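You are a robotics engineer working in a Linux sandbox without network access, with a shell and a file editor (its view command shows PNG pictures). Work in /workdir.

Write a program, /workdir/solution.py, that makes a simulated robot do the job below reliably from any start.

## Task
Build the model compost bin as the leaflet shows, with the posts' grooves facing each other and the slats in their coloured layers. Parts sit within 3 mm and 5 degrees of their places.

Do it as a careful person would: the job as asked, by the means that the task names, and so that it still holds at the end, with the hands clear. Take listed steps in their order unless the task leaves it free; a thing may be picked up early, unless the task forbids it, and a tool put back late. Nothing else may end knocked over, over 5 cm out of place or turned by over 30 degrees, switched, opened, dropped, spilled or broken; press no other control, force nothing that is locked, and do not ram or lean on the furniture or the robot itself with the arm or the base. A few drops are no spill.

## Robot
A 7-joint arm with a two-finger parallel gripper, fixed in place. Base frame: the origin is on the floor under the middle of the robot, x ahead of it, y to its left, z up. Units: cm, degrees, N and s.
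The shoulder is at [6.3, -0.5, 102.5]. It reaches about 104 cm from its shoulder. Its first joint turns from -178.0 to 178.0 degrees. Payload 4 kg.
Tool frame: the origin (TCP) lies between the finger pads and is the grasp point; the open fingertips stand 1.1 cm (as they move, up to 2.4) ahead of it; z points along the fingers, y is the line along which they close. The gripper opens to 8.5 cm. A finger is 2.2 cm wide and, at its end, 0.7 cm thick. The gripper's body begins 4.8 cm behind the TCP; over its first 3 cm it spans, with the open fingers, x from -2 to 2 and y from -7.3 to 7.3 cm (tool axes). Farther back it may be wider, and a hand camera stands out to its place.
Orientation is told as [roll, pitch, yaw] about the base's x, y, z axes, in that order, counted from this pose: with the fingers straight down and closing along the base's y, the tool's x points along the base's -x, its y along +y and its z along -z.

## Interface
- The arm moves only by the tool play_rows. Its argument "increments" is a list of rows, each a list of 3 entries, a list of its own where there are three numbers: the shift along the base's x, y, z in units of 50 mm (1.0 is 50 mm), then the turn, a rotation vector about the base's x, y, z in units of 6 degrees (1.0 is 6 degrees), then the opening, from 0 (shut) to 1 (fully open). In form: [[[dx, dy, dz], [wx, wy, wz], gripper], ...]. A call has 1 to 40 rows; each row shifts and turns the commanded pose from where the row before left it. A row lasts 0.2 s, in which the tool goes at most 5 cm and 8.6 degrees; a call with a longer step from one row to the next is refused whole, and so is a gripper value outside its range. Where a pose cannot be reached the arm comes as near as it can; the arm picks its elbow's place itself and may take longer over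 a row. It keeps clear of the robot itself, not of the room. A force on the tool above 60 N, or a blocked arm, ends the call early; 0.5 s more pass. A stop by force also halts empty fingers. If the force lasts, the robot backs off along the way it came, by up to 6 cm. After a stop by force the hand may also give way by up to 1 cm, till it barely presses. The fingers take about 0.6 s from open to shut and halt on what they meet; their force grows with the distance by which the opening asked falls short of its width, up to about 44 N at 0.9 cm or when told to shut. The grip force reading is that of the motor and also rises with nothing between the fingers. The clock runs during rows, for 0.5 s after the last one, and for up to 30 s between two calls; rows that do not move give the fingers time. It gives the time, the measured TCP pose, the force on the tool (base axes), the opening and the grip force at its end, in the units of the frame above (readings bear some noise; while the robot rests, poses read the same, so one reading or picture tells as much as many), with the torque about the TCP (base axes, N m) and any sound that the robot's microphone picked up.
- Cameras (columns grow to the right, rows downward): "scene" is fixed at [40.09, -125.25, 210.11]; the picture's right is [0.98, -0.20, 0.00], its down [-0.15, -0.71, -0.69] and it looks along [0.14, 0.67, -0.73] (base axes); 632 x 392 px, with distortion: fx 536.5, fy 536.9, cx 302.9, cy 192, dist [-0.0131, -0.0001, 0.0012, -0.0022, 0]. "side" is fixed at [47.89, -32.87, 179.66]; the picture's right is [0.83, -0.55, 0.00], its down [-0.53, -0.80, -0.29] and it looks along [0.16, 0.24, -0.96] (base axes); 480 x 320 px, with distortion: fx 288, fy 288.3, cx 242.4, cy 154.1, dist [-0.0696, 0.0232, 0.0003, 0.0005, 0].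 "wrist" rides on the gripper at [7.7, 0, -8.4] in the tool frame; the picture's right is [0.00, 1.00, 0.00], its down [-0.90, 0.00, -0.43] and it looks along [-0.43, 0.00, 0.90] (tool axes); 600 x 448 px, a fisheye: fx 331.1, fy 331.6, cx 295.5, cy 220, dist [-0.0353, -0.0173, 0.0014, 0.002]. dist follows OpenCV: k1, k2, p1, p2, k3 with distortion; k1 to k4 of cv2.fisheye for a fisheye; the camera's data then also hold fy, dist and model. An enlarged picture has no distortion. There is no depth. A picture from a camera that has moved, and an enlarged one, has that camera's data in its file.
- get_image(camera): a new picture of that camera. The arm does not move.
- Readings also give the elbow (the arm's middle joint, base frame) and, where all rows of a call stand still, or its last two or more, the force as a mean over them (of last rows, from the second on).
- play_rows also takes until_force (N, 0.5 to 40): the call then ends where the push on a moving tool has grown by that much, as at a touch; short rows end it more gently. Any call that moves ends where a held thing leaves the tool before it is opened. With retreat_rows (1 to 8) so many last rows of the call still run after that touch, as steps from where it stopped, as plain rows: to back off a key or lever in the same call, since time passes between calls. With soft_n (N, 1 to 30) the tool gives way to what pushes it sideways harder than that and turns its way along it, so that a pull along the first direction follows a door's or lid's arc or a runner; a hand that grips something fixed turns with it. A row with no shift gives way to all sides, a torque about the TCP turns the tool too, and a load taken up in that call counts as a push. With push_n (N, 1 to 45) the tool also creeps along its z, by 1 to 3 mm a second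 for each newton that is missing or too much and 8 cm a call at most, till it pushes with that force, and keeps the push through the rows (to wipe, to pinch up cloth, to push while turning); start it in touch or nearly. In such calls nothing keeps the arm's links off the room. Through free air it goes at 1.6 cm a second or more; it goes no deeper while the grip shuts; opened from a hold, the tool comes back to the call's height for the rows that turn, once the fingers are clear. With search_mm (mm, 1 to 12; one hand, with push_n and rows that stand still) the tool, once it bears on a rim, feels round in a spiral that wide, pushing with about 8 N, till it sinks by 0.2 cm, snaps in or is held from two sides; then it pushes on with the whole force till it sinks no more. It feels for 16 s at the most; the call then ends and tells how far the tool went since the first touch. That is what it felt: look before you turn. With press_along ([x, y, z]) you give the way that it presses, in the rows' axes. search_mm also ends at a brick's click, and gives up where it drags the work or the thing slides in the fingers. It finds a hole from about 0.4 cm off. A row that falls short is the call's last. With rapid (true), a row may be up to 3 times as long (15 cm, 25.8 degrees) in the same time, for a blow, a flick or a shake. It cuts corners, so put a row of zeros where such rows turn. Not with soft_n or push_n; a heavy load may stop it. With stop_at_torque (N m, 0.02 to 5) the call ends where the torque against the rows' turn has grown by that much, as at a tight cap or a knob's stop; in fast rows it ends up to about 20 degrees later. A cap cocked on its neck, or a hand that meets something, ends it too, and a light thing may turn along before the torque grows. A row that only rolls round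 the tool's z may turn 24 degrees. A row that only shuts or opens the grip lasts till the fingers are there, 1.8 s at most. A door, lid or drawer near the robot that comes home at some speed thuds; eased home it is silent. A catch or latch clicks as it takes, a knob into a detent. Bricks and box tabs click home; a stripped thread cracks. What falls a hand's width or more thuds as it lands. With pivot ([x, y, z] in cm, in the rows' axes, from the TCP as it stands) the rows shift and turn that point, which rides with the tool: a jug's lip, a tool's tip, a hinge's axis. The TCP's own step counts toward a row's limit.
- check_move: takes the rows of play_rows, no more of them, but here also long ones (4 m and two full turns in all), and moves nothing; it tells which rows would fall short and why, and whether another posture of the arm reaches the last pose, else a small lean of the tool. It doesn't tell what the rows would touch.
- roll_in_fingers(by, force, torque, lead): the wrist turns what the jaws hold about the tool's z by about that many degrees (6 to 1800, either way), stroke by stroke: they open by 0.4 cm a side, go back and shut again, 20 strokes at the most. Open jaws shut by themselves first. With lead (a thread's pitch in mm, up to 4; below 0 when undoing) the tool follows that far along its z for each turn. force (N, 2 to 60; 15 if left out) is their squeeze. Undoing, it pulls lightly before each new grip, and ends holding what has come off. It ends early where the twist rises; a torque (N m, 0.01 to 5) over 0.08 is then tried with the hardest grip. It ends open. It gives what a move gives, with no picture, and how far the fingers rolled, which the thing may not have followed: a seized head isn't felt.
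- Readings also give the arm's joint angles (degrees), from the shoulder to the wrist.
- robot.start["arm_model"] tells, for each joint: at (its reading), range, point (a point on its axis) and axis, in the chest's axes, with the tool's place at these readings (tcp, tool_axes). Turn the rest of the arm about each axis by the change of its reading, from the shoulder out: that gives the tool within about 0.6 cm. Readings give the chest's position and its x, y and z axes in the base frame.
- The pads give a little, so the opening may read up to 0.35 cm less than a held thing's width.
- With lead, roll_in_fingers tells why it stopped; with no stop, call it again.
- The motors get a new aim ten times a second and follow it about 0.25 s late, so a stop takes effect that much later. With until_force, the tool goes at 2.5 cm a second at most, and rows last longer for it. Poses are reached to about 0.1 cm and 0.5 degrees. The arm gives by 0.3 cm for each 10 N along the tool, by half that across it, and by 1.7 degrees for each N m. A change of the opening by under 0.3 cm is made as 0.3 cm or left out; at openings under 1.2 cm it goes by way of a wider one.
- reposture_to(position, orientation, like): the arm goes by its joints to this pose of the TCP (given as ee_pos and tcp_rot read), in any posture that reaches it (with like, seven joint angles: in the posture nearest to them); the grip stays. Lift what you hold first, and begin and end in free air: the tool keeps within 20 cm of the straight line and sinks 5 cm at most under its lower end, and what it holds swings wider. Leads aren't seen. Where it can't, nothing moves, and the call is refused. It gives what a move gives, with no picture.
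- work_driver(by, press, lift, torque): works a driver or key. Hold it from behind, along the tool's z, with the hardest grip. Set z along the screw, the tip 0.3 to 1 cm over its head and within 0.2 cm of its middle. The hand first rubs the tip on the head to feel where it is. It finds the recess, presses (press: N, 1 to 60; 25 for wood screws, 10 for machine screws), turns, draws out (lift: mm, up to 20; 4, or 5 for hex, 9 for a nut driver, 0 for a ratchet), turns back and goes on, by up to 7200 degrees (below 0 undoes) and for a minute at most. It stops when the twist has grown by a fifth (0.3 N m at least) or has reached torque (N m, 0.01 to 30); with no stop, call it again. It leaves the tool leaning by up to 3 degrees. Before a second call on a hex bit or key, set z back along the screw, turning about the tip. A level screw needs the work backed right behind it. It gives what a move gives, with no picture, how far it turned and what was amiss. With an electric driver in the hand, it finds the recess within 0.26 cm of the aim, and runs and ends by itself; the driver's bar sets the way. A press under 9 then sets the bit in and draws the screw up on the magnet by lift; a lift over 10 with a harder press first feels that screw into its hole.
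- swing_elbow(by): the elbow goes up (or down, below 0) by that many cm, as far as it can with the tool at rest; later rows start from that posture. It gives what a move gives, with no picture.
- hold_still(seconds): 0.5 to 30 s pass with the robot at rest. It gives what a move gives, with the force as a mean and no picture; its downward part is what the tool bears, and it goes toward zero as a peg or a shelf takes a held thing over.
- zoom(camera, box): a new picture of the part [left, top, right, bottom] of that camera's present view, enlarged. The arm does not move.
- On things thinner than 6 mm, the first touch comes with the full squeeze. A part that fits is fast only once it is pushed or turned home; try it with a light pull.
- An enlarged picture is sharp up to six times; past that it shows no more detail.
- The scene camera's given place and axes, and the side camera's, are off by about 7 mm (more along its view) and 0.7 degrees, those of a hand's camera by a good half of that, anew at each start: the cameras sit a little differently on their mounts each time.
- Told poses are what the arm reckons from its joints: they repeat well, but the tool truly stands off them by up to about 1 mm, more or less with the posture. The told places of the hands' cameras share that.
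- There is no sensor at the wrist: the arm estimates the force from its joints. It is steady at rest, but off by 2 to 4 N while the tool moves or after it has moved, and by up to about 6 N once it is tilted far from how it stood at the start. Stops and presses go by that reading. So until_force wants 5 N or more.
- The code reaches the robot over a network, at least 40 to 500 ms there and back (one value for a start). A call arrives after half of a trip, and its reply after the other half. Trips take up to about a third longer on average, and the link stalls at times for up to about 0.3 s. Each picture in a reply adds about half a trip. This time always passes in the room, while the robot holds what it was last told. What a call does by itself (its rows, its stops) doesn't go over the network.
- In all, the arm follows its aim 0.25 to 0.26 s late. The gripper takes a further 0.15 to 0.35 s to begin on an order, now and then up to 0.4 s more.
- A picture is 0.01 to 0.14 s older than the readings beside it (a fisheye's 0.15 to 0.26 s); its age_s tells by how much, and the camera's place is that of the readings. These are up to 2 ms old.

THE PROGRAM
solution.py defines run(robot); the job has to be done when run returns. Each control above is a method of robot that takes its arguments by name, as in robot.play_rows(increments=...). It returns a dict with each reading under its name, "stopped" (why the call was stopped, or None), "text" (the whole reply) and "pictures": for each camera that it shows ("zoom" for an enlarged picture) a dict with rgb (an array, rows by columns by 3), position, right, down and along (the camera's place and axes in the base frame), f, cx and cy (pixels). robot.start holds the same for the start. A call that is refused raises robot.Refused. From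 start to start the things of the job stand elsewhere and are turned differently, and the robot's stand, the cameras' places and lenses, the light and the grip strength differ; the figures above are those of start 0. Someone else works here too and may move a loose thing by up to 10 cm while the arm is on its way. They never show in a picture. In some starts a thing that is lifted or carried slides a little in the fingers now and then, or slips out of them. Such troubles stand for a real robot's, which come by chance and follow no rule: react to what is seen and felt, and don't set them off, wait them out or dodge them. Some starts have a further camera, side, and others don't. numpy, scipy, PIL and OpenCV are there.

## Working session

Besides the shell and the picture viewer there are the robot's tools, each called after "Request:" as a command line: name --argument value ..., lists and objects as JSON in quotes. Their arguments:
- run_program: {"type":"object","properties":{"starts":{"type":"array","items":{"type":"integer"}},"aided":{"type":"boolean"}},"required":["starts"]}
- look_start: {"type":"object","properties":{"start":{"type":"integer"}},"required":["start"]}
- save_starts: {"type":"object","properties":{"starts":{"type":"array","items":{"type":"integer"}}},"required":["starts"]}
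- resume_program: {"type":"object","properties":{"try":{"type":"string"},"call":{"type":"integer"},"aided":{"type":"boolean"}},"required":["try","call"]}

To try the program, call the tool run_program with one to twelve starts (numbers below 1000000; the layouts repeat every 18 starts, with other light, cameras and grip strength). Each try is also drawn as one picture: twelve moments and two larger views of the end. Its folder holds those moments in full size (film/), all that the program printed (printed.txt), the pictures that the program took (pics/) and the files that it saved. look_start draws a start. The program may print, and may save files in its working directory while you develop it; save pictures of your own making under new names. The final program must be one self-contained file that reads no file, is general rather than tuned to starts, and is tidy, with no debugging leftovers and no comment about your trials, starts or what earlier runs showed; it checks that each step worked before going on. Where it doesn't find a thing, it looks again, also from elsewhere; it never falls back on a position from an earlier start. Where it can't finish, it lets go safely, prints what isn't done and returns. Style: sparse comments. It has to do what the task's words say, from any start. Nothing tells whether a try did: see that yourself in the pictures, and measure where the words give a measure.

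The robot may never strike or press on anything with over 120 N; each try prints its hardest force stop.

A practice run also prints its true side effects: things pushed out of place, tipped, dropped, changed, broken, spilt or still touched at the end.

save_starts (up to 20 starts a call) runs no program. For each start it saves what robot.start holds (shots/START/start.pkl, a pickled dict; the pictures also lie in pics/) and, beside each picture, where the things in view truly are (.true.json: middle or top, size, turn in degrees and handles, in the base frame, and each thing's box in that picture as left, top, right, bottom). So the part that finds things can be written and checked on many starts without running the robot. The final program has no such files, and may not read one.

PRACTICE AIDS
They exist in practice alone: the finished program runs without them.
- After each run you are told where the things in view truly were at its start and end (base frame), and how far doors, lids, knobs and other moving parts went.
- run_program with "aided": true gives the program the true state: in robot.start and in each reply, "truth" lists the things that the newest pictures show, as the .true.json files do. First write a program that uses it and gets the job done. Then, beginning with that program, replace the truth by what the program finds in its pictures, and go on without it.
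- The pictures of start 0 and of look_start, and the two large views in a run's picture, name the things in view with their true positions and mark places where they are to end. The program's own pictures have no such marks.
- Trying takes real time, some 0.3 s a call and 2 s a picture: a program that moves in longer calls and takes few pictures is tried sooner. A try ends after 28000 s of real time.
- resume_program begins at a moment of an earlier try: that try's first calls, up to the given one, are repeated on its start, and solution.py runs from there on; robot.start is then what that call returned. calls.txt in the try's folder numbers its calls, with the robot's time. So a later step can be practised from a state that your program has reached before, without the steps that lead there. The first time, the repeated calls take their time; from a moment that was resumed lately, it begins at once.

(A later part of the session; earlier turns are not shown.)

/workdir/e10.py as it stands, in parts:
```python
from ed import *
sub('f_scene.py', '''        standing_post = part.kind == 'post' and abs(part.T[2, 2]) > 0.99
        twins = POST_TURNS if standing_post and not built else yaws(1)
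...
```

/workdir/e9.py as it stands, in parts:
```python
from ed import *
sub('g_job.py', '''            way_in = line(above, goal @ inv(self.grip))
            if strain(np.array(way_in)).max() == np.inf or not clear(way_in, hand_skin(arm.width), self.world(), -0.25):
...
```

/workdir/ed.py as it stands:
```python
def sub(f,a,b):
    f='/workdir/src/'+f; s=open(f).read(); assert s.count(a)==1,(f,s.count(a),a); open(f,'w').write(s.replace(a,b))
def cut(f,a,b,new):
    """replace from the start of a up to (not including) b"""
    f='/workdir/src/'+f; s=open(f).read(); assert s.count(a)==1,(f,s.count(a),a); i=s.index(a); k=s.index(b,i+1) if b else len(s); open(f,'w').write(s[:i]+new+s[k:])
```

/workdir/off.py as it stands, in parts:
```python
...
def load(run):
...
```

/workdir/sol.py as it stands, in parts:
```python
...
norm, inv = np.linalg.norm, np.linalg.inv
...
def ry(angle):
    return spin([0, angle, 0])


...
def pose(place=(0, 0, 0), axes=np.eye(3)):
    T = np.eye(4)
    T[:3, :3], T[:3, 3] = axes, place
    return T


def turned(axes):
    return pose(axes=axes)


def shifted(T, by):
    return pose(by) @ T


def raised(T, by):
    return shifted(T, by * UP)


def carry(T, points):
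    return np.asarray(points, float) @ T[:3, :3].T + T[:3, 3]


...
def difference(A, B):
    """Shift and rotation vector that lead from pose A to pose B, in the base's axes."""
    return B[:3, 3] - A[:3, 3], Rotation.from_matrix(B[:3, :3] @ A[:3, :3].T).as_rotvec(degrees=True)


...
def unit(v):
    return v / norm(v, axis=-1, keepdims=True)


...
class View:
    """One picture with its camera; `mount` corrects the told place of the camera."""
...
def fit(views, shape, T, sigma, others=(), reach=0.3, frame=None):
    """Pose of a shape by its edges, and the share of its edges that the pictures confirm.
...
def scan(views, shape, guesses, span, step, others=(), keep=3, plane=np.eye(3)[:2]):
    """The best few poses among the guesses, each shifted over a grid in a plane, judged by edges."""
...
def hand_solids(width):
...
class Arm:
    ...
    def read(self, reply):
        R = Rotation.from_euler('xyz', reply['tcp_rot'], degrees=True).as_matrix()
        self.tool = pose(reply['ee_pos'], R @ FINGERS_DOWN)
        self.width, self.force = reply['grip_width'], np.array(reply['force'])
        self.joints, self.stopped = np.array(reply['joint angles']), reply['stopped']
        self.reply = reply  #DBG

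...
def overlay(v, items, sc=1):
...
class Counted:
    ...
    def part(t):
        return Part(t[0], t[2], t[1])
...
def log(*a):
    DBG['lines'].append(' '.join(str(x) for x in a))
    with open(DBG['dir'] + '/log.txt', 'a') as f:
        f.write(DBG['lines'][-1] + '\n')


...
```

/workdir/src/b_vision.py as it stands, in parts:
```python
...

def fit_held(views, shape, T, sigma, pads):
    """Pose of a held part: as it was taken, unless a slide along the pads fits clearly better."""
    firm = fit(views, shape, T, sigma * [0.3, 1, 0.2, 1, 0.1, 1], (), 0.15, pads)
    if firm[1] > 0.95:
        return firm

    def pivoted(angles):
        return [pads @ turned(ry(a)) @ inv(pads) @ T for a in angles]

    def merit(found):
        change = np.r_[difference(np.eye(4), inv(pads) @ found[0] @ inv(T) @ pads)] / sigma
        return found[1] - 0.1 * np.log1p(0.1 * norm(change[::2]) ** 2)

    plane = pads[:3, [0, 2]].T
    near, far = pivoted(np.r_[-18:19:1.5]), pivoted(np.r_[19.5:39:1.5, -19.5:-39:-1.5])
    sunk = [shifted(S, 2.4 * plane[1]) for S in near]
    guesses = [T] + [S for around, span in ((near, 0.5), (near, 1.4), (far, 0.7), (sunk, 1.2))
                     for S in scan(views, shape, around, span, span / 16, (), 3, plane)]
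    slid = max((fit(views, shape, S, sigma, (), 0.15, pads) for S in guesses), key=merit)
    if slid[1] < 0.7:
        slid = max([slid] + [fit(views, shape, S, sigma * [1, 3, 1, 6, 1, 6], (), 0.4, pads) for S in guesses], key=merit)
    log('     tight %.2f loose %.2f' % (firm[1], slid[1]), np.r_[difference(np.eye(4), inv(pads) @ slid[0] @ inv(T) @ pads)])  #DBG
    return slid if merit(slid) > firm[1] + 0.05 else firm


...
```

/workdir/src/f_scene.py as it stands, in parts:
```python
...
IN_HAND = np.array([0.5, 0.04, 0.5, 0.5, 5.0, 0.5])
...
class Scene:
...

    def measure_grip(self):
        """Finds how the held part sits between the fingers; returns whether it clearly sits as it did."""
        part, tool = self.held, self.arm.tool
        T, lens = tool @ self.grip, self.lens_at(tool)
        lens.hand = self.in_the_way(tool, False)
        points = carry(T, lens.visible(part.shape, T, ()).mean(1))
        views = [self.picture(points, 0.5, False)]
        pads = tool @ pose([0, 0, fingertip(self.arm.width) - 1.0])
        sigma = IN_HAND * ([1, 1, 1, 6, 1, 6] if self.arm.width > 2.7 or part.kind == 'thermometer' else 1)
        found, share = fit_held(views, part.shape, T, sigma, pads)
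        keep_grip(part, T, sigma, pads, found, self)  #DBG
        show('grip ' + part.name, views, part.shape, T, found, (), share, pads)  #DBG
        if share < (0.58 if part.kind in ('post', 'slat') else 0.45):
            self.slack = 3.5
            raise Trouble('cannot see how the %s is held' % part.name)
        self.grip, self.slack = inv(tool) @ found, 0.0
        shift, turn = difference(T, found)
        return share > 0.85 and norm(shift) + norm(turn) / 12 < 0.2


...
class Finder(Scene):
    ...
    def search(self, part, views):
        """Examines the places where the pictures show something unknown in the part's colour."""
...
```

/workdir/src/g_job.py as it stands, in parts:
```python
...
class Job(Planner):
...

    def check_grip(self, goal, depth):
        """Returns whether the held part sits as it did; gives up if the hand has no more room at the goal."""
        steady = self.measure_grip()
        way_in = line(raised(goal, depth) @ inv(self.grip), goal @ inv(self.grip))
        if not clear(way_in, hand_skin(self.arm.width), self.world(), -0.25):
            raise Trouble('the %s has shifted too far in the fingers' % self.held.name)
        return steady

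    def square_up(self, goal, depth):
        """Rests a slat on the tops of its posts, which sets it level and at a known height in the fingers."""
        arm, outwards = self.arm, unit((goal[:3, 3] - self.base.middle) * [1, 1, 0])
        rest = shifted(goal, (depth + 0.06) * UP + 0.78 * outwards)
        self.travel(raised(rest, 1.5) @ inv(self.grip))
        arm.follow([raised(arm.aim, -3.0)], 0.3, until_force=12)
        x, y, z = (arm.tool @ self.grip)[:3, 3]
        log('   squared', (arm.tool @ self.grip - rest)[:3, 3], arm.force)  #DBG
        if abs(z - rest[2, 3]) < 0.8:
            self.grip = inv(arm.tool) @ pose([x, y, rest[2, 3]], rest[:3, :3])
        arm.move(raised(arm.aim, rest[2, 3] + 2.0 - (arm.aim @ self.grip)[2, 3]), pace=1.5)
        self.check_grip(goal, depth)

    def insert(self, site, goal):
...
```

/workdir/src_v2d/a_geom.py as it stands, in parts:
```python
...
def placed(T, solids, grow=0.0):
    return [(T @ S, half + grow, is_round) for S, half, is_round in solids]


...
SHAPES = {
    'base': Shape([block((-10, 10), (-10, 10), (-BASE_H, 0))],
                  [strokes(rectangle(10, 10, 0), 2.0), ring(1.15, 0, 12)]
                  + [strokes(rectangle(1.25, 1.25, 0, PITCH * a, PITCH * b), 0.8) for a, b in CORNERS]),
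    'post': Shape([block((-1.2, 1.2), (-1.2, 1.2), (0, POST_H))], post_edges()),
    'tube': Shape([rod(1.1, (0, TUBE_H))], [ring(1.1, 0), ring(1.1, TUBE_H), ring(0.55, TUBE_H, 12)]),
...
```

```bash
cd /workdir && python build.py --lib >/dev/null; cat > t_amb.py <<'E'
from off import *
sol.log=lambda *a:None
ims=[]
for run,shot in (('026_start76',5),('027_start74',5),('027_start74',6)):
    d=load(run)
    g=[g for g in d['grips'] if g['shot']==shot][0]
    v=d['view'](shot); v.hand=placed(v.tool,hand_solids(v.width)); sh=SHAPES['slat']
    firm=fit([v],sh,g['T'],g['sigma']*[0.3,1,0.2,1,0.1,1],(),0.15,g['pads'])
    print(run,firm[1],v.rgb.shape)
    a=overlay(v,[],1); b=overlay(v,[(sh,firm[0],(),(255,0,0))],1); c=overlay(v,[(sh,g['found'],(),(0,0,255))],1)
    w=a.shape[1]
    ims+= [x[:,w//2-90:w//2+90] for x in (a,b,c)]
cv2.imwrite('view/amb.png',cv2.resize(np.hstack(ims),None,fx=1.2,fy=1.6,interpolation=cv2.INTER_CUBIC))
E
python t_amb.py; grep -n "slat" src/a_geom.py
```

```text
026_start76 0.7837837837837838 (600, 600, 3)
027_start74 0.8285714285714286 (600, 600, 3)
027_start74 0.8055555555555556 (600, 600, 3)
278:    'slat': Plank(12.7, 0.6, SLAT_H, 0.15),
```

View /workdir/view/amb.png

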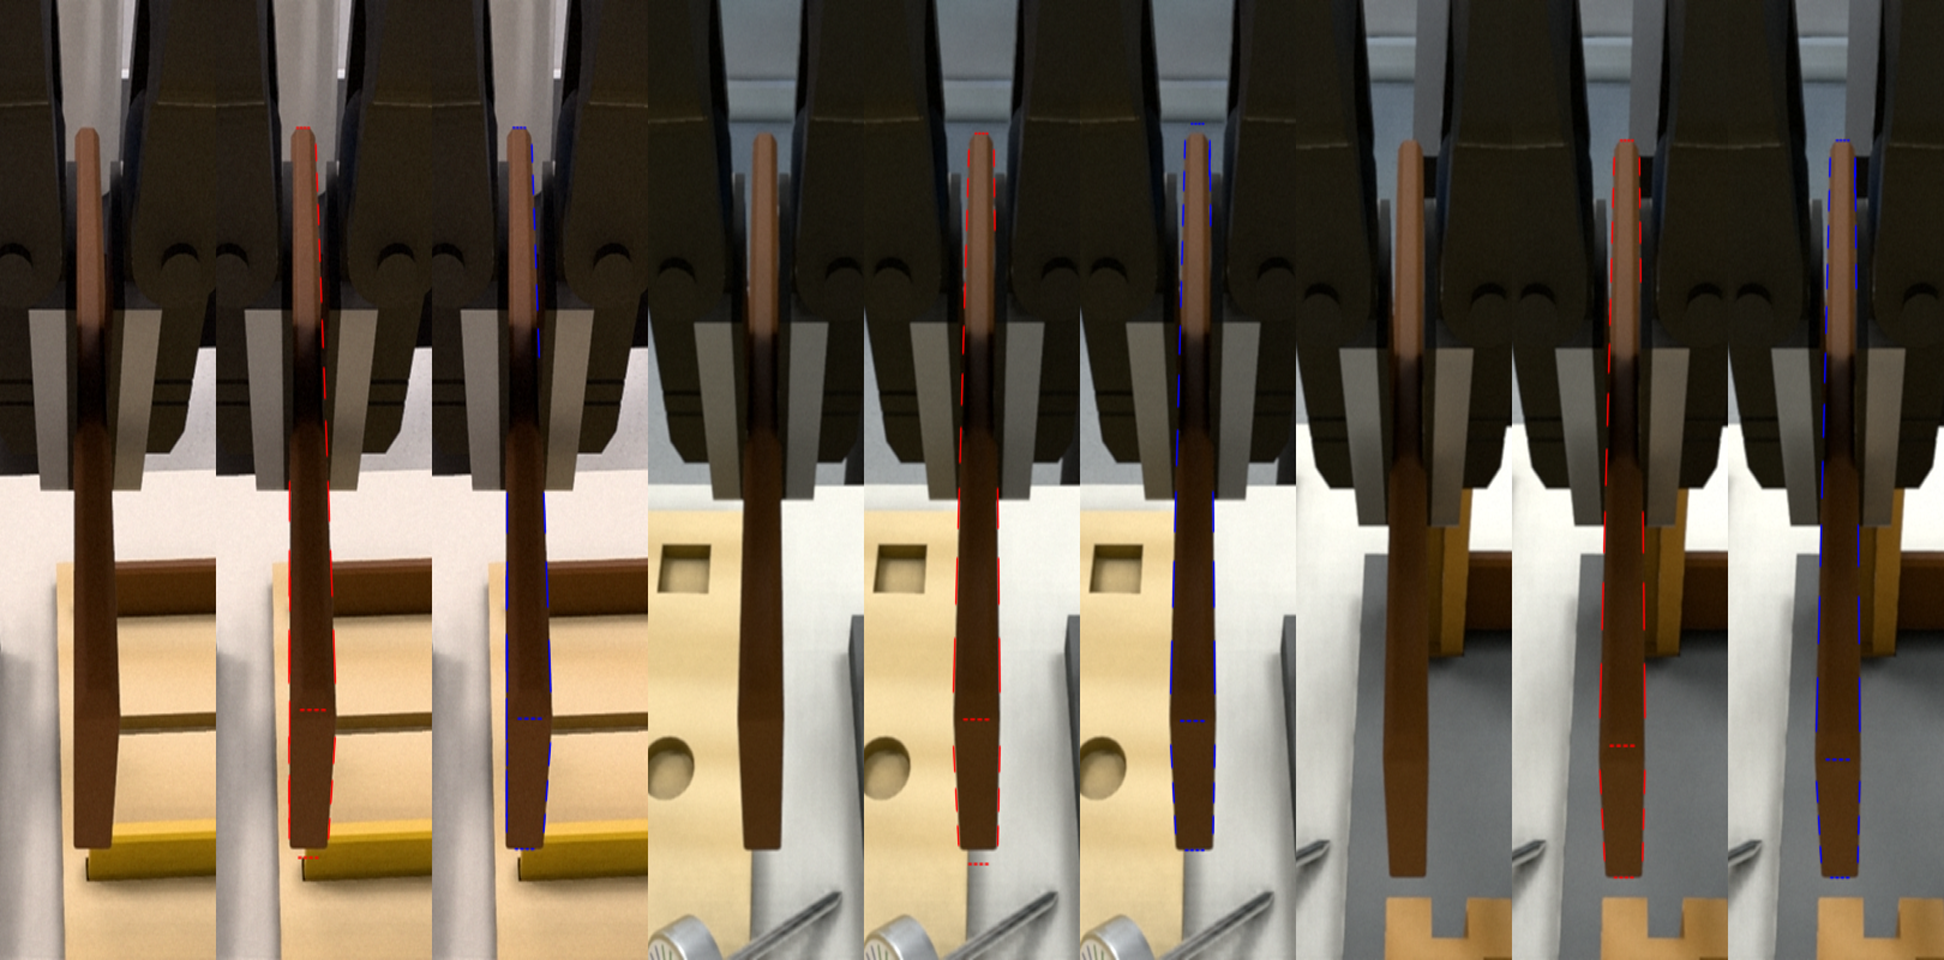

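```bash
cd /workdir && grep -n "class Plank" -A32 src/a_geom.py; sed -n 1,60p src/b_vision.py
```

```text
230:class Plank(Shape):
231-    """A board on edge, with its long edges bevelled."""
232-
233-    def __init__(self, length, thickness, height, bevel):
234-        a, b = length / 2 - 0.02, thickness / 2
235-
236-        def long_edges(y, z):
237-            return [strokes([[-a, v, w], [a, v, w]], 1.2, False) for v in (-y, y) for w in (z, height - z)]
238-
239-        ends = [strokes([[x, y, 0.2], [x, y, height - 0.2]], 1.0, False) for x in (-a, a) for y in (-b, b)]
240-        tips = [strokes([[x, 0.08 - b, z], [x, b - 0.08, z]], 0.11, False) for x in (-a, a) for z in (0.04, height - 0.04)]
241-        super().__init__([block((-length / 2, length / 2), (-b, b), (0, height))], long_edges(b, bevel) + ends + tips,
242-                         [block((-a, a), (-b, b), (bevel, height - bevel))])
243-        self.outline = np.concatenate(long_edges(b - bevel, 0) + ends)
244-        self.body = self.core.plus(placed(np.eye(4), [block((-a, a), (bevel - b, b - bevel), (0, height))], -0.012))
245-
246-    def edges(self, eye):
247-        """Seen on its face, only its outline shows well."""
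248-        if abs(eye[1]) < abs(eye[2] - self.middle[2]):
249-            return super().edges(eye)
250-        return self.outline[np.isinf(self.body.hit(eye, self.outline.mean(1) - eye))]
251-
252-
253-# ---------------------------------------------------------------- the kit
254-
255-TABLE = 74.0
256-BASE_H, SOCKET_DEPTH, PITCH, BOARD_H, SLOT_DEPTH = 2.2, 1.5, 7.0, 1.2, 0.8
257-POST_H, TUBE_H, SLAT_H, LID_H, COLLAR_H, LID_FOOT = 11.1, 14.5, 3.2, 0.8, 2.0, 0.4
258-DIAL_R, DIAL_H, STEM_R, STEM_L, REST_TILT, HOLDER_H = 1.8, 1.2, 0.22, 7.0, 14.0, 7.2
259-COLOURS = ('brown', 'green', 'yellow')
260-CORNERS = [(-1, -1), (1, -1), (1, 1), (-1, 1)]
261-POST_SECTION = [(1.2, 1.2), (0.35, 1.2), (0.35, 0.6), (-0.35, 0.6), (-0.35, 1.2), (-1.2, 1.2), (-1.2, -1.2),
262-                (1.2, -1.2), (1.2, -0.35), (0.6, -0.35), (0.6, 0.35), (1.2, 0.35)]


# ---------------------------------------------------------------- pictures and model fitting

class View:
    """One picture with its camera; `mount` corrects the told place of the camera."""

    def __init__(self, picture, mount, hand=(), white=None):
        self.rgb = picture['rgb']
        self.image = self.rgb.astype(np.float32)
        u, _, vt = np.linalg.svd(np.stack([picture[k] for k in ('right', 'down', 'along')], 1))
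        self.told = pose(picture['position'], u @ vt)
        self.focal = np.array([picture['f'], picture.get('fy', picture['f'])])
        self.centre = np.array([picture['cx'], picture['cy']])
        self.fisheye = picture['dist'] if picture.get('model') == 'fisheye' else None
        self.size = np.array(self.rgb.shape[1::-1])
        self.hand, self.white, self.tensor = list(hand), white, (None, None)
        self.remount(mount)

    def remount(self, mount):
        T = nudged(self.told, mount)
        self.axes, self.eye, self.plans = T[:3, :3], T[:3, 3], {}
        return self

    def project(self, points):
        q = (points - self.eye) @ self.axes
        if self.fisheye is None:
            return q[..., :2] / np.maximum(q[..., 2:], 1e-3) * self.focal + self.centre
        h = np.hypot(q[..., 0], q[..., 1]) + 1e-9
        t = np.minimum(np.arctan2(h, q[..., 2]), 1.5)
        t = t * np.polyval([*self.fisheye[::-1], 1], t * t)
        return q[..., :2] * (t / h)[..., None] * self.focal + self.centre

    def covers(self, uv, rim=3):
        inside = ((uv > rim) & (uv < self.size - 1 - rim)).all(-1)
        return inside if self.fisheye is None else inside & (norm((uv - self.centre) / self.focal, axis=-1) < 0.97)

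    def scale(self, points):
        return self.focal[0] / norm(points - self.eye, axis=-1)

    def sample(self, image, uv):
        flat = uv.reshape(-1, uv.shape[-2], 2).astype(np.float32)
        out = cv2.remap(image, flat, None, cv2.INTER_LINEAR, borderMode=cv2.BORDER_REPLICATE)
        return out.reshape(uv.shape[:-1] + image.shape[2:])

    def gradients(self, blur):
        """Colour structure tensor, scaled so that a step of one level gives one."""
        blur = max(1.0, round(2 * blur) / 2)
        if blur != self.tensor[0]:
            smooth = cv2.GaussianBlur(self.image, (0, 0), blur)
            gx, gy = (cv2.Sobel(smooth, cv2.CV_32F, *d, scale=blur * 2.5 / 8) for d in ((1, 0), (0, 1)))
            self.tensor = blur, np.stack([(gx * gx).mean(2), (gx * gy).mean(2), (gy * gy).mean(2)], 2)
        return self.tensor[1]

    def visible(self, shape, T, others):
        lines = shape.edges(carry(inv(T), self.eye))
        world = carry(T, lines)
        uv = self.project(world)
        keep = self.covers(uv).all(1) & (norm(uv[:, 1] - uv[:, 0], axis=1) > 1.5)
        return lines[keep & ~Solids(self.hand + list(others)).hide(self.eye, world.reshape(-1, 3)).reshape(-1, 2).any(1)]
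```

```bash
cd /workdir && cat > t_ds.py <<'E'
from off import *
import os,re
sol.log=lambda *a:None
rows=[]
for run in sorted(os.listdir('runs')):
    if run[:3]<'012': continue
    try: d=load(run)
    except Exception as e: continue
    gs=[g for g in d.get('grips') or [] if g['kind']=='slat' and g.get('truth') and 'slat' in g['truth'][0]['name']]
    if not gs: continue
    n=0
    for g in gs:
        try: v=d['view'](g['shot'])
        except Exception: continue
        if v.width>1 or abs(g['T'][2,2])<0.9: continue
        shot=d['shots'][g['shot']][0]
        rows.append(dict(g,run=run,pic=dict(shot,rgb=v.rgb),mount=d['mount'],tool=v.tool,width=v.width)); n+=1
    print(run,n)
pickle.dump(rows,open('slatgrips.pkl','wb')); print(len(rows))
E
python t_ds.py
```

```text
015_start1 12
015_start10 12
015_start11 13
015_start14 12
015_start2 13
015_start4 12
015_start5 18
015_start7 2
015_start8 6
016_start0 15
016_start3 12
017_start10 12
017_start11 3
017_start13 1
017_start3 14
017_start4 12
017_start5 14
017_start7 12
017_start8 11
018_start8 1
019_start1 12
019_start12 12
019_start14 12
019_start15 21
019_start16 0
019_start17 13
019_start2 12
019_start6 23
019_start9 12
023_start74 27
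024_start75 37
025_start75 27
026_start76 3
027_start74 4
422
```

```bash
cd /workdir && cat > t_ev.py <<'E'
from off import *
import sys
sol.log=lambda *a:None
rows=pickle.load(open('slatgrips.pkl','rb'))
sh=SHAPES['slat']
plain=sh.edges
def soft_edges(eye):
    lines=plain(eye)
    x,y,z=lines.mean(1).T
    soft=(lines[:,0,1]!=lines[:,1,1])&(x*eye[0]>x*x)&((z-1.6)*(eye[2]-1.6)>0)&(np.abs(y-0.055)>0.03)
    return lines[~soft]
def held(views, shape, T, sigma, pads, xs=(0,), pen=0.1):
    firm=max(((f[0],f[1],f[1]-pen*abs(x)) for x in xs for f in [fit(views, shape, shifted(T,x*pads[:3,0]), sigma * [0.3, 1, 0.2, 1, 0.1, 1], (), 0.15, pads)]),key=lambda f:f[2])
    if firm[1] > 0.95: return firm[:2]
    def pivoted(angles): return [pads @ turned(ry(a)) @ inv(pads) @ T for a in angles]
    def merit(found):
        change = np.r_[difference(np.eye(4), inv(pads) @ found[0] @ inv(T) @ pads)] / sigma
        return found[1] - 0.1 * np.log1p(0.1 * norm(change[::2]) ** 2)
    plane = pads[:3, [0, 2]].T
    near, far = pivoted(np.r_[-18:19:1.5]), pivoted(np.r_[19.5:39:1.5, -19.5:-39:-1.5])
    sunk = [shifted(S, 2.4 * plane[1]) for S in near]
    guesses = [T] + [S for around, span in ((near, 0.5), (near, 1.4), (far, 0.7), (sunk, 1.2)) for S in scan(views, shape, around, span, span / 16, (), 3, plane)]
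    slid = max((fit(views, shape, S, sigma, (), 0.15, pads) for S in guesses), key=merit)
    if slid[1] < 0.7:
        slid = max([slid] + [fit(views, shape, S, sigma * [1, 3, 1, 6, 1, 6], (), 0.4, pads) for S in guesses], key=merit)
    return slid if merit(slid) > firm[1] + 0.05 else firm[:2]
XS=(0,0.15,-0.15,0.3,-0.3)
VARS={'now':(plain,{}),'xs':(plain,dict(xs=XS)),'soft+xs':(soft_edges,dict(xs=XS))}
def go(k):
    g=rows[k]; v=View(g['pic'],g['mount'],placed(g['tool'],hand_solids(g['width'])))
    out=[g['T']]; sh_=[0]
    for name,(e,kw) in VARS.items():
        sh.edges=e
        T,s=held([v],sh,g['T'],g['sigma'],g['pads'],**kw); out.append(T); sh_.append(s)
    return out,sh_
if __name__=='__main__':
    from multiprocessing import Pool
    R=Pool(2).map(go,range(len(rows)),4)
    pickle.dump((['prior']+list(VARS),R),open('ev.pkl','wb'))
E
cat > t_ev2.py <<'E'
from off import *
rows=pickle.load(open('slatgrips.pkl','rb')); names,R=pickle.load(open('ev.pkl','rb')); sh=SHAPES['slat']
E=[]
for g,(Ts,ss) in zip(rows,R):
    t=g['truth'][0]; c=np.array(t['centre']); ex=unit(g['pads'][:3,0]*[1,1,0]); e=[]
    for T,s in zip(Ts,ss):
        d=c-carry(T,sh.middle); ext=np.ptp(carry(T,sh.skin)[:,2]); true_p=np.degrees((t['foot_top_z'][1]-t['foot_top_z'][0]-3.22)/12.7)
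        e.append([d@ex,d[2],np.degrees((ext-3.22)/12.7)-true_p,s,true_p])
    E.append(e)
E=np.array(E); runs=np.array([g['run'] for g in rows])
for r in set(runs): E[runs==r,:,1]-=np.median(E[runs==r,1,1])
bad=(np.abs(E[...,0])>0.17)|(np.abs(E[...,1])>0.22)|(np.abs(E[...,2])>1.3)
for k,n in enumerate(names): print(n,'rms',np.sqrt((E[:,k,:3]**2).mean(0)),'bad',bad[:,k].sum(),'x',(np.abs(E[:,k,0])>0.17).sum(),'z',(np.abs(E[:,k,1])>0.22).sum(),'p',(np.abs(E[:,k,2])>1.3).sum())
import sys
if len(sys.argv)>1:
  for i in np.flatnonzero(bad[:,1:].any(1)): print(rows[i]['run'],rows[i]['shot'],'tp %.1f'%E[i,0,4],' | '.join('%5.2f %5.2f %4.1f (%.2f)'%tuple(e[:4]) for e in E[i]))
E
time python t_ev.py; python t_ev2.py v
```

```text
prior rms [0.16 0.22 5.28] bad 79 x 44 z 48 p 50
now rms [0.1  0.17 2.78] bad 69 x 22 z 33 p 57
xs rms [0.11 0.17 2.74] bad 65 x 25 z 32 p 49
soft+xs rms [0.11 0.17 2.63] bad 73 x 28 z 32 p 50
015_start1 94 tp -0.1  0.12  0.09  0.1 (0.00) |  0.00 -0.22  2.1 (0.97) | -0.02 -0.01  0.3 (0.97) | -0.02 -0.01  0.3 (0.97)
015_start10 68 tp 0.4 -0.09  0.02 -0.3 (0.00) | -0.07  0.03 -0.4 (0.92) | -0.18 -0.07 -0.3 (0.96) | -0.18 -0.07 -0.3 (0.96)
015_start10 73 tp 0.4 -0.10 -0.09 -0.4 (0.00) | -0.11 -0.05 -0.3 (0.96) | -0.28 -0.19 -0.2 (1.00) | -0.28 -0.19 -0.2 (1.00)
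015_start11 52 tp -0.1 -0.00 -0.01  0.2 (0.00) | -0.00 -0.10  2.0 (0.83) |  0.05  0.09  0.4 (0.80) |  0.05  0.09  0.4 (0.80)
015_start11 63 tp 0.4  0.07  0.04 -0.4 (0.00) |  0.06 -0.13  1.8 (0.88) |  0.06 -0.13  1.8 (0.88) |  0.06 -0.13  1.8 (0.88)
015_start14 76 tp 0.4 -0.07 -0.03 -0.1 (0.00) | -0.02 -0.12  1.4 (0.85) | -0.02 -0.12  1.4 (0.85) | -0.02 -0.12  1.4 (0.85)
015_start14 91 tp 0.4 -0.04 -0.04 -0.2 (0.00) | -0.05  0.03  1.4 (0.91) | -0.05  0.03  1.4 (0.91) | -0.02 -0.08 -0.1 (0.92)
015_start14 96 tp -0.1 -0.03 -0.06  0.2 (0.00) | -0.00 -0.25  1.9 (0.92) | -0.00 -0.25  1.9 (0.92) | -0.00 -0.24  1.8 (0.89)
015_start2 114 tp 0.4  0.10 -0.22 -0.4 (0.00) |  0.08 -0.20  2.2 (0.96) |  0.08 -0.20  2.2 (0.96) |  0.08 -0.20  2.2 (0.96)
015_start2 124 tp 0.4  0.22 -0.34 -0.4 (0.00) |  0.03 -0.45  1.1 (0.97) |  0.03 -0.45  1.1 (0.97) |  0.02 -0.32 -0.4 (0.97)
015_start4 54 tp 0.4 -0.01 -0.07 -0.4 (0.00) |  0.07 -0.01 -0.0 (0.71) |  0.07 -0.01 -0.0 (0.71) |  0.22  0.21  0.7 (0.85)
015_start5 93 tp 20.7  0.12 -1.50 -20.6 (0.00) |  0.32  0.25 -5.1 (0.92) |  0.32  0.25 -5.1 (0.92) |  0.32  0.25 -5.1 (0.92)
015_start5 121 tp 31.5 -1.15 -0.30 -31.5 (0.00) |  0.12  0.65 -2.0 (0.95) |  0.12  0.65 -2.0 (0.95) |  0.12  0.65 -2.0 (0.95)
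015_start5 124 tp 30.1  1.07  0.72 -30.1 (0.00) |  0.94 -0.04 -10.6 (0.91) |  0.94 -0.04 -10.6 (0.91) |  0.94 -0.04 -10.6 (0.91)
015_start5 127 tp 21.6  0.83 -0.31 -21.3 (0.00) | -0.09  0.27 -5.2 (1.00) | -0.09  0.27 -5.2 (1.00) | -0.09  0.27 -5.2 (1.00)
015_start5 130 tp 20.2  0.75 -0.59 -20.3 (0.00) |  0.81 -0.58 -20.2 (0.81) |  0.81 -0.58 -20.2 (0.81) |  0.81 -0.58 -20.2 (0.81)
015_start5 133 tp 16.2  0.20 -0.15 -16.0 (0.00) |  0.13 -0.18 -16.0 (0.83) |  0.13 -0.18 -16.0 (0.83) |  0.05  0.17 -0.7 (1.00)
015_start5 143 tp 2.6 -0.10 -0.36 -2.7 (0.00) |  0.09 -0.78  7.9 (1.00) |  0.09 -0.78  7.9 (1.00) |  0.09 -0.78  7.9 (1.00)
015_start5 148 tp 0.4 -0.25 -0.34 -0.3 (0.00) | -0.16 -0.43 -0.0 (0.97) | -0.16 -0.43 -0.0 (0.97) | -0.09 -0.10  2.0 (1.00)
015_start5 163 tp -0.1 -0.13  0.02  0.1 (0.00) |  0.02 -0.10  6.0 (0.95) |  0.05  0.04  0.1 (0.89) |  0.05  0.04  0.1 (0.89)
015_start5 178 tp 3.1 -0.07 -0.16 -2.9 (0.00) | -0.03 -0.04 -2.9 (0.92) | -0.03 -0.04 -2.9 (0.92) | -0.03 -0.04 -2.9 (0.92)
015_start5 183 tp 0.4 -0.16 -0.11 -0.4 (0.00) | -0.02  0.02 -0.1 (0.97) | -0.02  0.02 -0.1 (0.97) |  0.01 -0.16  1.3 (1.00)
015_start8 87 tp -0.1 -0.05 -0.08  0.1 (0.00) |  0.19  0.15  1.8 (0.91) |  0.19  0.15  1.8 (0.91) |  0.04 -0.10  0.2 (0.91)
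016_start0 94 tp 0.4 -0.14  0.07 -0.3 (0.00) |  0.08 -0.13  1.4 (0.90) |  0.08 -0.13  1.4 (0.90) |  0.08 -0.13  1.4 (0.90)
016_start0 100 tp 4.0  0.11 -0.41 -4.0 (0.00) |  0.10 -0.18  3.0 (0.88) | -0.17 -0.53 -4.0 (0.81) | -0.17 -0.53 -4.0 (0.81)
016_start0 103 tp 4.0  0.06 -0.32 -3.9 (0.00) |  0.04 -0.28 -3.9 (0.94) |  0.04 -0.28 -3.9 (0.94) |  0.04 -0.28 -3.9 (0.94)
016_start0 113 tp -0.1  0.09  0.03  0.1 (0.00) | -0.08 -0.25  1.9 (0.97) | -0.08 -0.25  1.9 (0.97) | -0.09 -0.06  0.2 (0.89)
016_start3 55 tp 2.6 -0.02 -0.48 -2.5 (0.00) | -0.04  0.27  3.9 (0.93) | -0.23 -0.45 -2.4 (0.92) | -0.23 -0.45 -2.4 (0.92)
016_start3 67 tp 1.3  0.08 -0.34 -1.3 (0.00) | -0.01 -0.11  0.9 (0.77) | -0.01 -0.11  0.9 (0.77) | -0.03 -0.29 -1.2 (0.72)
016_start3 92 tp 0.8 -0.06 -0.52 -0.9 (0.00) | -0.10 -0.23  1.5 (0.97) |  0.09 -0.46 -0.9 (0.92) |  0.09 -0.46 -0.9 (0.92)
017_start10 122 tp -0.1 -0.14 -0.04  0.0 (0.00) | -0.18 -0.02  0.4 (0.97) | -0.18 -0.02  0.4 (0.97) | -0.17 -0.04  0.1 (0.94)
017_start10 132 tp -0.1 -0.10 -0.02  0.0 (0.00) | -0.07 -0.21  2.3 (0.97) | -0.07 -0.21  2.3 (0.97) | -0.07 -0.20  2.2 (0.97)
017_start11 68 tp -0.1 -0.08  0.05  0.2 (0.00) | -0.06 -0.12  3.1 (0.89) | -0.06 -0.12  3.1 (0.89) | -0.06 -0.12  3.1 (0.89)
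017_start3 94 tp 2.6 -0.01 -0.17 -2.5 (0.00) |  0.02 -0.13 -2.5 (0.92) |  0.02 -0.13 -2.5 (0.92) |  0.02 -0.13 -2.5 (0.92)
017_start3 113 tp -0.1  0.46 -0.13  0.2 (0.00) | -0.07  0.01  0.1 (1.00) | -0.07  0.01  0.1 (1.00) | -0.05 -0.15  1.9 (1.00)
017_start3 116 tp -0.1 -0.29  0.04  0.1 (0.00) | -0.03  0.07  1.0 (0.97) | -0.03  0.07  1.0 (0.97) |  0.04 -0.16  2.0 (1.00)
017_start4 90 tp 2.2 -0.07 -0.17 -2.1 (0.00) | -0.06 -0.21 -2.2 (0.92) |  0.04 -0.13 -2.1 (0.96) |  0.04 -0.13 -2.1 (0.96)
017_start4 155 tp -0.1 -0.06 -0.01  0.0 (0.00) | -0.06  0.01  0.4 (0.97) | -0.06  0.01  0.4 (0.97) | -0.05 -0.21  2.1 (1.00)
017_start5 90 tp 22.5 -0.30  0.44 -22.4 (0.00) | -0.06  0.11 -1.0 (0.90) | -0.06  0.11 -1.0 (0.90) | -0.08  0.11 -2.1 (0.90)
017_start5 93 tp 21.6 -0.23  0.73 -21.6 (0.00) | -0.03  0.98 -14.1 (0.83) | -0.03  0.98 -14.1 (0.83) | -0.03  0.98 -14.1 (0.83)
017_start5 143 tp -0.1 -0.07 -0.22  0.1 (0.00) | -0.01 -0.17  2.2 (0.92) | -0.01 -0.17  2.2 (0.92) | -0.01 -0.16  2.2 (0.91)
017_start7 58 tp 3.1 -0.08 -0.51 -3.1 (0.00) |  0.01 -0.13 -2.0 (1.00) |  0.01 -0.13 -2.0 (1.00) |  0.01 -0.13 -2.0 (1.00)
017_start8 96 tp 2.6  0.03 -0.47 -2.5 (0.00) |  0.09 -0.16  0.7 (0.84) |  0.09 -0.16  0.7 (0.84) |  0.24  0.07 -0.8 (0.88)
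017_start8 130 tp 0.4  0.12 -0.04 -0.3 (0.00) |  0.11 -0.06 -0.2 (0.92) |  0.20  0.01 -0.3 (0.96) |  0.20  0.01 -0.3 (0.96)
019_start12 60 tp -0.1 -0.15  0.01  0.0 (0.00) | -0.19  0.01  0.1 (0.87) | -0.19  0.01  0.1 (0.87) | -0.19  0.01  0.1 (0.87)
019_start12 86 tp 0.4 -0.17  0.00 -0.0 (0.00) | -0.18  0.04 -0.1 (0.80) | -0.18  0.04 -0.1 (0.80) | -0.18  0.04 -0.1 (0.80)
019_start14 52 tp -0.1 -0.06  0.03  0.2 (0.00) | -0.21  0.58  3.2 (0.89) | -0.21  0.58  3.2 (0.89) | -0.21  0.58  3.2 (0.89)
019_start15 68 tp -0.1  0.04  0.00  0.1 (0.00) |  0.30  0.21  1.9 (0.83) |  0.30  0.21  1.9 (0.83) |  0.15 -0.03  0.1 (0.81)
019_start15 71 tp 11.6  0.33  0.17 -11.6 (0.00) |  0.29  0.28 -1.4 (0.94) |  0.29  0.28 -1.4 (0.94) |  0.20  0.16 -0.8 (0.91)
019_start15 74 tp 11.6  0.46  0.32 -11.4 (0.00) |  0.11  0.32  2.9 (0.91) |  0.11  0.32  2.9 (0.91) |  0.11  0.33  3.0 (0.90)
019_start15 110 tp 0.4  0.94 -0.01 -0.5 (0.00) | -0.05  0.21  2.5 (0.75) | -0.05  0.21  2.5 (0.75) | -0.05  0.21  2.5 (0.75)
019_start2 50 tp 1.7  0.07 -0.42 -1.7 (0.00) |  0.11 -0.43 -1.8 (0.89) |  0.11 -0.43 -1.8 (0.89) |  0.11 -0.43 -1.8 (0.89)
019_start2 71 tp -0.1  0.04  0.04  0.3 (0.00) | -0.02  0.21  3.3 (0.97) | -0.13 -0.12  0.5 (0.93) | -0.13 -0.12  0.5 (0.93)
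019_start2 81 tp 3.1  0.04 -0.40 -2.9 (0.00) |  0.09 -0.27 -2.8 (0.89) |  0.09 -0.27 -2.8 (0.89) |  0.09 -0.27 -2.8 (0.89)
019_start6 120 tp 31.9  0.49  0.38 -31.9 (0.00) |  0.15 -0.25 -0.9 (1.00) |  0.15 -0.25 -0.9 (1.00) |  0.15 -0.25 -1.0 (1.00)
019_start6 129 tp 28.3 -0.05  1.29 -28.3 (0.00) |  0.12  0.22 -1.5 (0.89) |  0.12  0.22 -1.5 (0.89) |  0.12  0.22 -1.5 (0.89)
019_start6 143 tp 28.8 -0.33  1.30 -28.6 (0.00) | -0.33  1.30 -28.6 (0.60) | -0.56  1.24 -28.6 (0.63) | -0.56  1.24 -28.6 (0.63)
019_start6 146 tp 29.2 -0.32  1.34 -29.1 (0.00) |  0.57  1.07 -14.2 (0.83) |  0.57  1.07 -14.2 (0.83) |  0.57  1.07 -14.2 (0.83)
019_start6 149 tp 27.9  0.34  1.24 -27.9 (0.00) |  0.40  1.44 -26.8 (0.81) |  0.40  1.44 -26.8 (0.81) |  0.40  1.44 -26.8 (0.81)
019_start6 154 tp 0.4  0.04 -0.06 -0.2 (0.00) | -0.10  0.34  5.1 (0.97) | -0.10  0.34  5.1 (0.97) | -0.10  0.34  5.1 (0.97)
019_start6 157 tp 18.4 -0.25 -0.03 -18.4 (0.00) |  0.22 -0.09 -5.3 (0.94) |  0.22 -0.09 -5.3 (0.94) |  0.22 -0.09 -5.3 (0.94)
019_start6 168 tp 26.1  0.34 -0.12 -25.9 (0.00) |  0.11 -0.17  0.0 (0.90) |  0.11 -0.17  0.0 (0.90) |  0.26  0.01 -0.5 (0.96)
019_start6 170 tp 3.5  0.33 -0.98 -3.4 (0.00) |  0.12 -0.16  0.1 (0.94) |  0.12 -0.16  0.1 (0.94) |  0.23 -0.07 -0.4 (0.96)
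019_start6 184 tp 4.0 -0.05 -0.40 -4.0 (0.00) | -0.00 -0.18 -2.9 (0.96) | -0.00 -0.18 -2.9 (0.96) | -0.00 -0.18 -2.9 (0.96)
019_start6 197 tp 14.8  0.01  0.07 -14.7 (0.00) |  0.06  0.10 -1.0 (0.94) |  0.06  0.10 -1.0 (0.94) |  0.01 -0.24  1.2 (0.90)
023_start74 17 tp 2.2 -0.09 -0.42 -1.9 (0.00) |  0.19  0.01 -1.1 (0.77) |  0.19  0.01 -1.1 (0.77) |  0.19  0.01 -1.1 (0.84)
023_start74 24 tp -0.1 -0.11 -0.07  0.0 (0.00) |  0.25  0.09  1.1 (0.86) |  0.25  0.09  1.1 (0.86) |  0.25  0.09  1.1 (0.94)
023_start74 25 tp 15.2  0.51 -0.30 -15.2 (0.00) |  0.06 -0.13  0.1 (0.94) |  0.06 -0.13  0.1 (0.94) |  0.18  0.03 -0.7 (0.94)
023_start74 65 tp 0.4 -0.12  0.01 -0.4 (0.00) | -0.06  0.17  2.0 (0.97) | -0.06  0.17  2.0 (0.97) | -0.06  0.17  2.0 (0.97)
023_start74 71 tp 0.4 -0.04 -0.12 -0.3 (0.00) | -0.03 -0.26  0.9 (0.97) | -0.03 -0.26  0.9 (0.97) | -0.03 -0.11 -0.2 (0.94)
024_start75 11 tp 0.4 -0.15  0.08 -0.4 (0.00) | -0.11  0.28  3.8 (0.96) | -0.11  0.28  3.8 (0.96) | -0.11  0.28  3.8 (0.96)
024_start75 25 tp -0.1 -0.37  0.09  0.1 (0.00) | -0.14  0.29  4.4 (0.96) | -0.07  0.06  0.1 (0.93) | -0.07  0.06  0.1 (0.93)
024_start75 28 tp 4.4 -0.12  0.25 -4.5 (0.00) | -0.12  0.24 -4.4 (0.91) | -0.12  0.24 -4.4 (0.91) | -0.12  0.24 -4.4 (0.91)
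024_start75 29 tp -0.1 -0.29  0.03  0.0 (0.00) | -0.17  0.02  2.6 (0.94) | -0.11 -0.07  0.2 (0.90) | -0.11 -0.07  0.2 (0.90)
024_start75 41 tp 3.5 -0.16 -0.42 -2.8 (0.00) | -0.04 -0.59  0.1 (0.89) | -0.04 -0.59  0.1 (0.89) | -0.04 -0.59  0.1 (0.89)
024_start75 85 tp 0.4  0.12  0.09 -0.4 (0.00) | -0.18 -0.31  2.6 (1.00) | -0.13  0.01 -0.4 (0.97) | -0.13  0.01 -0.4 (0.97)
024_start75 91 tp 0.8  0.08  0.39 -0.8 (0.00) | -0.02 -0.02 -0.7 (0.89) | -0.02 -0.02 -0.7 (0.89) | -0.00 -0.24  1.8 (0.94)
024_start75 108 tp -0.1 -0.06  0.05  0.1 (0.00) | -0.06  0.02  0.5 (0.95) | -0.06  0.02  0.5 (0.95) | -0.05 -0.17  1.6 (1.00)
024_start75 117 tp 0.4 -0.04 -0.42 -0.5 (0.00) |  0.00 -0.26  0.9 (0.97) |  0.00 -0.26  0.9 (0.97) |  0.00 -0.26  1.0 (0.97)
025_start75 16 tp -0.1  0.25 -0.02  0.1 (0.00) |  0.05 -0.24  3.6 (0.96) |  0.05 -0.24  3.6 (0.96) |  0.05 -0.24  3.6 (0.96)
025_start75 35 tp 0.8  0.18 -0.03 -0.4 (0.00) |  0.04 -0.24  1.3 (0.92) |  0.04 -0.24  1.3 (0.92) |  0.04 -0.24  1.3 (0.92)
025_start75 40 tp 1.7 -0.10 -0.28 -1.7 (0.00) | -0.04 -0.13 -1.6 (0.93) | -0.04 -0.13 -1.6 (0.93) | -0.04 -0.13 -1.6 (0.93)
026_start76 5 tp 0.4 -0.01 -0.04 -0.4 (0.00) |  0.40  0.21  1.9 (0.97) |  0.40  0.21  1.9 (0.97) |  0.19 -0.10 -0.4 (0.91)
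026_start76 6 tp 0.4  0.38 -0.05 -0.4 (0.00) |  0.21 -0.04 -0.2 (0.78) |  0.21 -0.04 -0.2 (0.78) |  0.21 -0.04 -0.2 (0.84)
027_start74 5 tp 0.4 -0.15 -0.01 -0.4 (0.00) |  0.21  0.11  2.2 (0.97) |  0.21  0.11  2.2 (0.97) |  0.21  0.11  2.3 (0.97)
027_start74 6 tp 0.4  0.15 -0.01 -0.4 (0.00) |  0.22  0.22  1.3 (0.92) |  0.22  0.22  1.3 (0.92) | -0.17 -0.06  0.2 (0.91)
027_start74 13 tp 0.4 -0.03 -0.03  0.2 (0.00) | -0.04 -0.11 -0.2 (0.92) | -0.04 -0.11 -0.2 (0.92) |  0.23  0.26  2.1 (0.94)
real	9m25.016s
user	17m11.652s
sys	0m12.735s
```

```bash
cd /workdir && python - <<'E'
from ed import *
cut('b_vision.py', "def fit_held(", "    def pivoted(", '''def fit_held(views, shape, T, sigma, pads, levelled=False):
    """Pose of a held part: as it was taken or levelled, unless a slide along the pads fits clearly better."""
    shifts = sorted(np.r_[-0.45:0.5:0.15], key=abs) if levelled else [0]
    firm = max((fit(views, shape, T @ pose([x, 0, 0]), sigma * [0.3, 1, 0.2, 1, 0.1, 1], (), 0.15, pads) for x in shifts),
               key=lambda f: f[1])
    if firm[1] > (0.74 if levelled else 0.95):
        return firm

''')
sub('f_scene.py', "def measure_grip(self):", "def measure_grip(self, levelled=False):")
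sub('f_scene.py', "fit_held(views, part.shape, T, sigma, pads)", "fit_held(views, part.shape, T, sigma, pads, levelled)")
sub('g_job.py', "def check_grip(self, goal, depth):", "def check_grip(self, goal, depth, levelled=False):")
sub('g_job.py', "        steady = self.measure_grip()\n", "        steady = self.measure_grip(levelled)\n")
sub('g_job.py', '''        if abs(z - rest[2, 3]) < 0.8:
''', '''        levelled = abs(z - rest[2, 3]) < 0.8
        if levelled:
''')
sub('g_job.py', "        self.check_grip(goal, depth)\n", "        self.check_grip(goal, depth, levelled)\n")
E
python build.py --lib && cat > t_lv2.py <<'E'
from off import *
sol.log=lambda *a:None
import re
def go(run):
    d=load(run); out=[]
    lines=open(f'runs/{run}/log.txt').read().splitlines()
    shots=set()
    for i,l in enumerate(lines):
        if 'squared' in l:
            for m in lines[i:i+6]:
                r=re.search(r'grip .* shot (\d+)',m)
                if r: shots.add(int(r[1])-1); break
    for g in d['grips']:
        if g['shot'] not in shots or not g['truth']: continue
        sh=SHAPES['slat']; t=g['truth'][0]; c=np.array(t['centre']); pads=g['pads']
        v=d['view'](g['shot']); v.hand=placed(v.tool,hand_solids(v.width))
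        T=raised(g['T'],0.06*(run<'025'))
        f,s=fit_held([v],sh,T,IN_HAND,pads,True); e=c-carry(f,sh.middle)
        out.append('%s %d x %.2f z %.2f pitch %.1f true %.1f share %.2f'%(run,g['shot'],unit(pads[:3,0]*[1,1,0])@e,e[2],np.degrees(f[2,0]),np.degrees((t['foot_top_z'][1]-t['foot_top_z'][0]-3.22)/12.7),s))
    return out
from multiprocessing import Pool
for r in Pool(2).map(go,['023_start74','024_start75','025_start75','026_start76','027_start74']): print('\n'.join(r))
E
python t_lv2.py
```

```text
2261 lines
023_start74 5 x 0.01 z 0.07 pitch -0.2 true -0.1 share 0.85
023_start74 11 x -0.03 z 0.08 pitch 0.1 true -0.1 share 0.89
023_start74 18 x -0.26 z -0.10 pitch -0.6 true -0.1 share 0.81
023_start74 36 x 0.01 z 0.16 pitch -0.1 true -0.1 share 0.89
023_start74 42 x -0.01 z 0.15 pitch 0.2 true -0.1 share 0.93
023_start74 48 x -0.03 z 0.07 pitch 0.1 true -0.1 share 0.90
023_start74 54 x -0.06 z 0.10 pitch 0.1 true 0.4 share 0.96
023_start74 60 x -0.03 z 0.05 pitch 0.0 true -0.1 share 0.96
023_start74 66 x -0.28 z 0.03 pitch -0.2 true -0.1 share 0.85
023_start74 72 x -0.01 z -0.01 pitch 0.6 true 0.4 share 1.00
023_start74 78 x 0.03 z 0.08 pitch 0.5 true -0.1 share 0.97
023_start74 84 x -0.02 z 0.07 pitch -0.6 true -0.1 share 0.98
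024_start75 5 x -0.02 z 0.05 pitch 0.8 true 0.4 share 0.89
024_start75 11 x -0.03 z 0.03 pitch 0.0 true 0.4 share 0.89
024_start75 18 x 0.05 z -0.02 pitch -0.4 true 0.4 share 0.81
024_start75 24 x -0.04 z -0.02 pitch -0.1 true -0.1 share 0.88
024_start75 29 x -0.11 z -0.09 pitch 0.1 true -0.1 share 0.90
024_start75 52 x 0.00 z 0.02 pitch 0.2 true 0.4 share 0.93
024_start75 58 x 0.04 z -0.04 pitch -0.5 true 0.8 share 0.88
024_start75 64 x -0.09 z 0.03 pitch 0.1 true -0.1 share 0.96
024_start75 79 x -0.05 z -0.02 pitch -0.1 true -0.1 share 0.90
024_start75 85 x -0.13 z -0.01 pitch 0.1 true 0.4 share 0.97
024_start75 102 x 0.06 z -0.03 pitch 0.3 true -0.1 share 0.95
024_start75 108 x -0.06 z -0.01 pitch 0.5 true -0.1 share 0.95
024_start75 118 x -0.06 z -0.04 pitch -0.0 true -0.1 share 0.95
025_start75 5 x 0.03 z 0.00 pitch 0.1 true 0.4 share 0.86
025_start75 10 x 0.03 z -0.07 pitch -0.5 true 0.4 share 0.89
025_start75 16 x 0.02 z 0.00 pitch 0.2 true -0.1 share 0.93
025_start75 23 x 0.06 z -0.06 pitch 2.4 true 2.2 share 0.82
025_start75 29 x -0.08 z 0.01 pitch 0.1 true 0.4 share 0.93
025_start75 35 x 0.02 z -0.05 pitch -0.4 true 0.8 share 0.85
025_start75 41 x -0.03 z 0.01 pitch 0.3 true 0.8 share 0.97
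025_start75 47 x -0.03 z -0.02 pitch 0.3 true -0.1 share 0.97
025_start75 53 x -0.06 z 0.04 pitch -0.1 true 0.4 share 0.97
025_start75 59 x 0.09 z 0.07 pitch 0.7 true 0.4 share 0.93
025_start75 65 x -0.01 z -0.02 pitch -0.9 true 0.4 share 0.92
025_start75 134 x 0.09 z -0.12 pitch 0.2 true -0.1 share 0.95
025_start75 189 x -0.03 z -0.13 pitch 8.3 true 8.0 share 0.94
026_start76 6 x 0.21 z 0.02 pitch -0.3 true 0.4 share 0.78
027_start74 6 x -0.19 z -0.00 pitch -0.5 true 0.4 share 0.83
027_start74 13 x 0.02 z 0.05 pitch -0.3 true 0.4 share 0.81
```

```bash
cd /workdir && python build.py && rm -rf src_v2e && cp -r src src_v2e
```

```text
2261 lines
```

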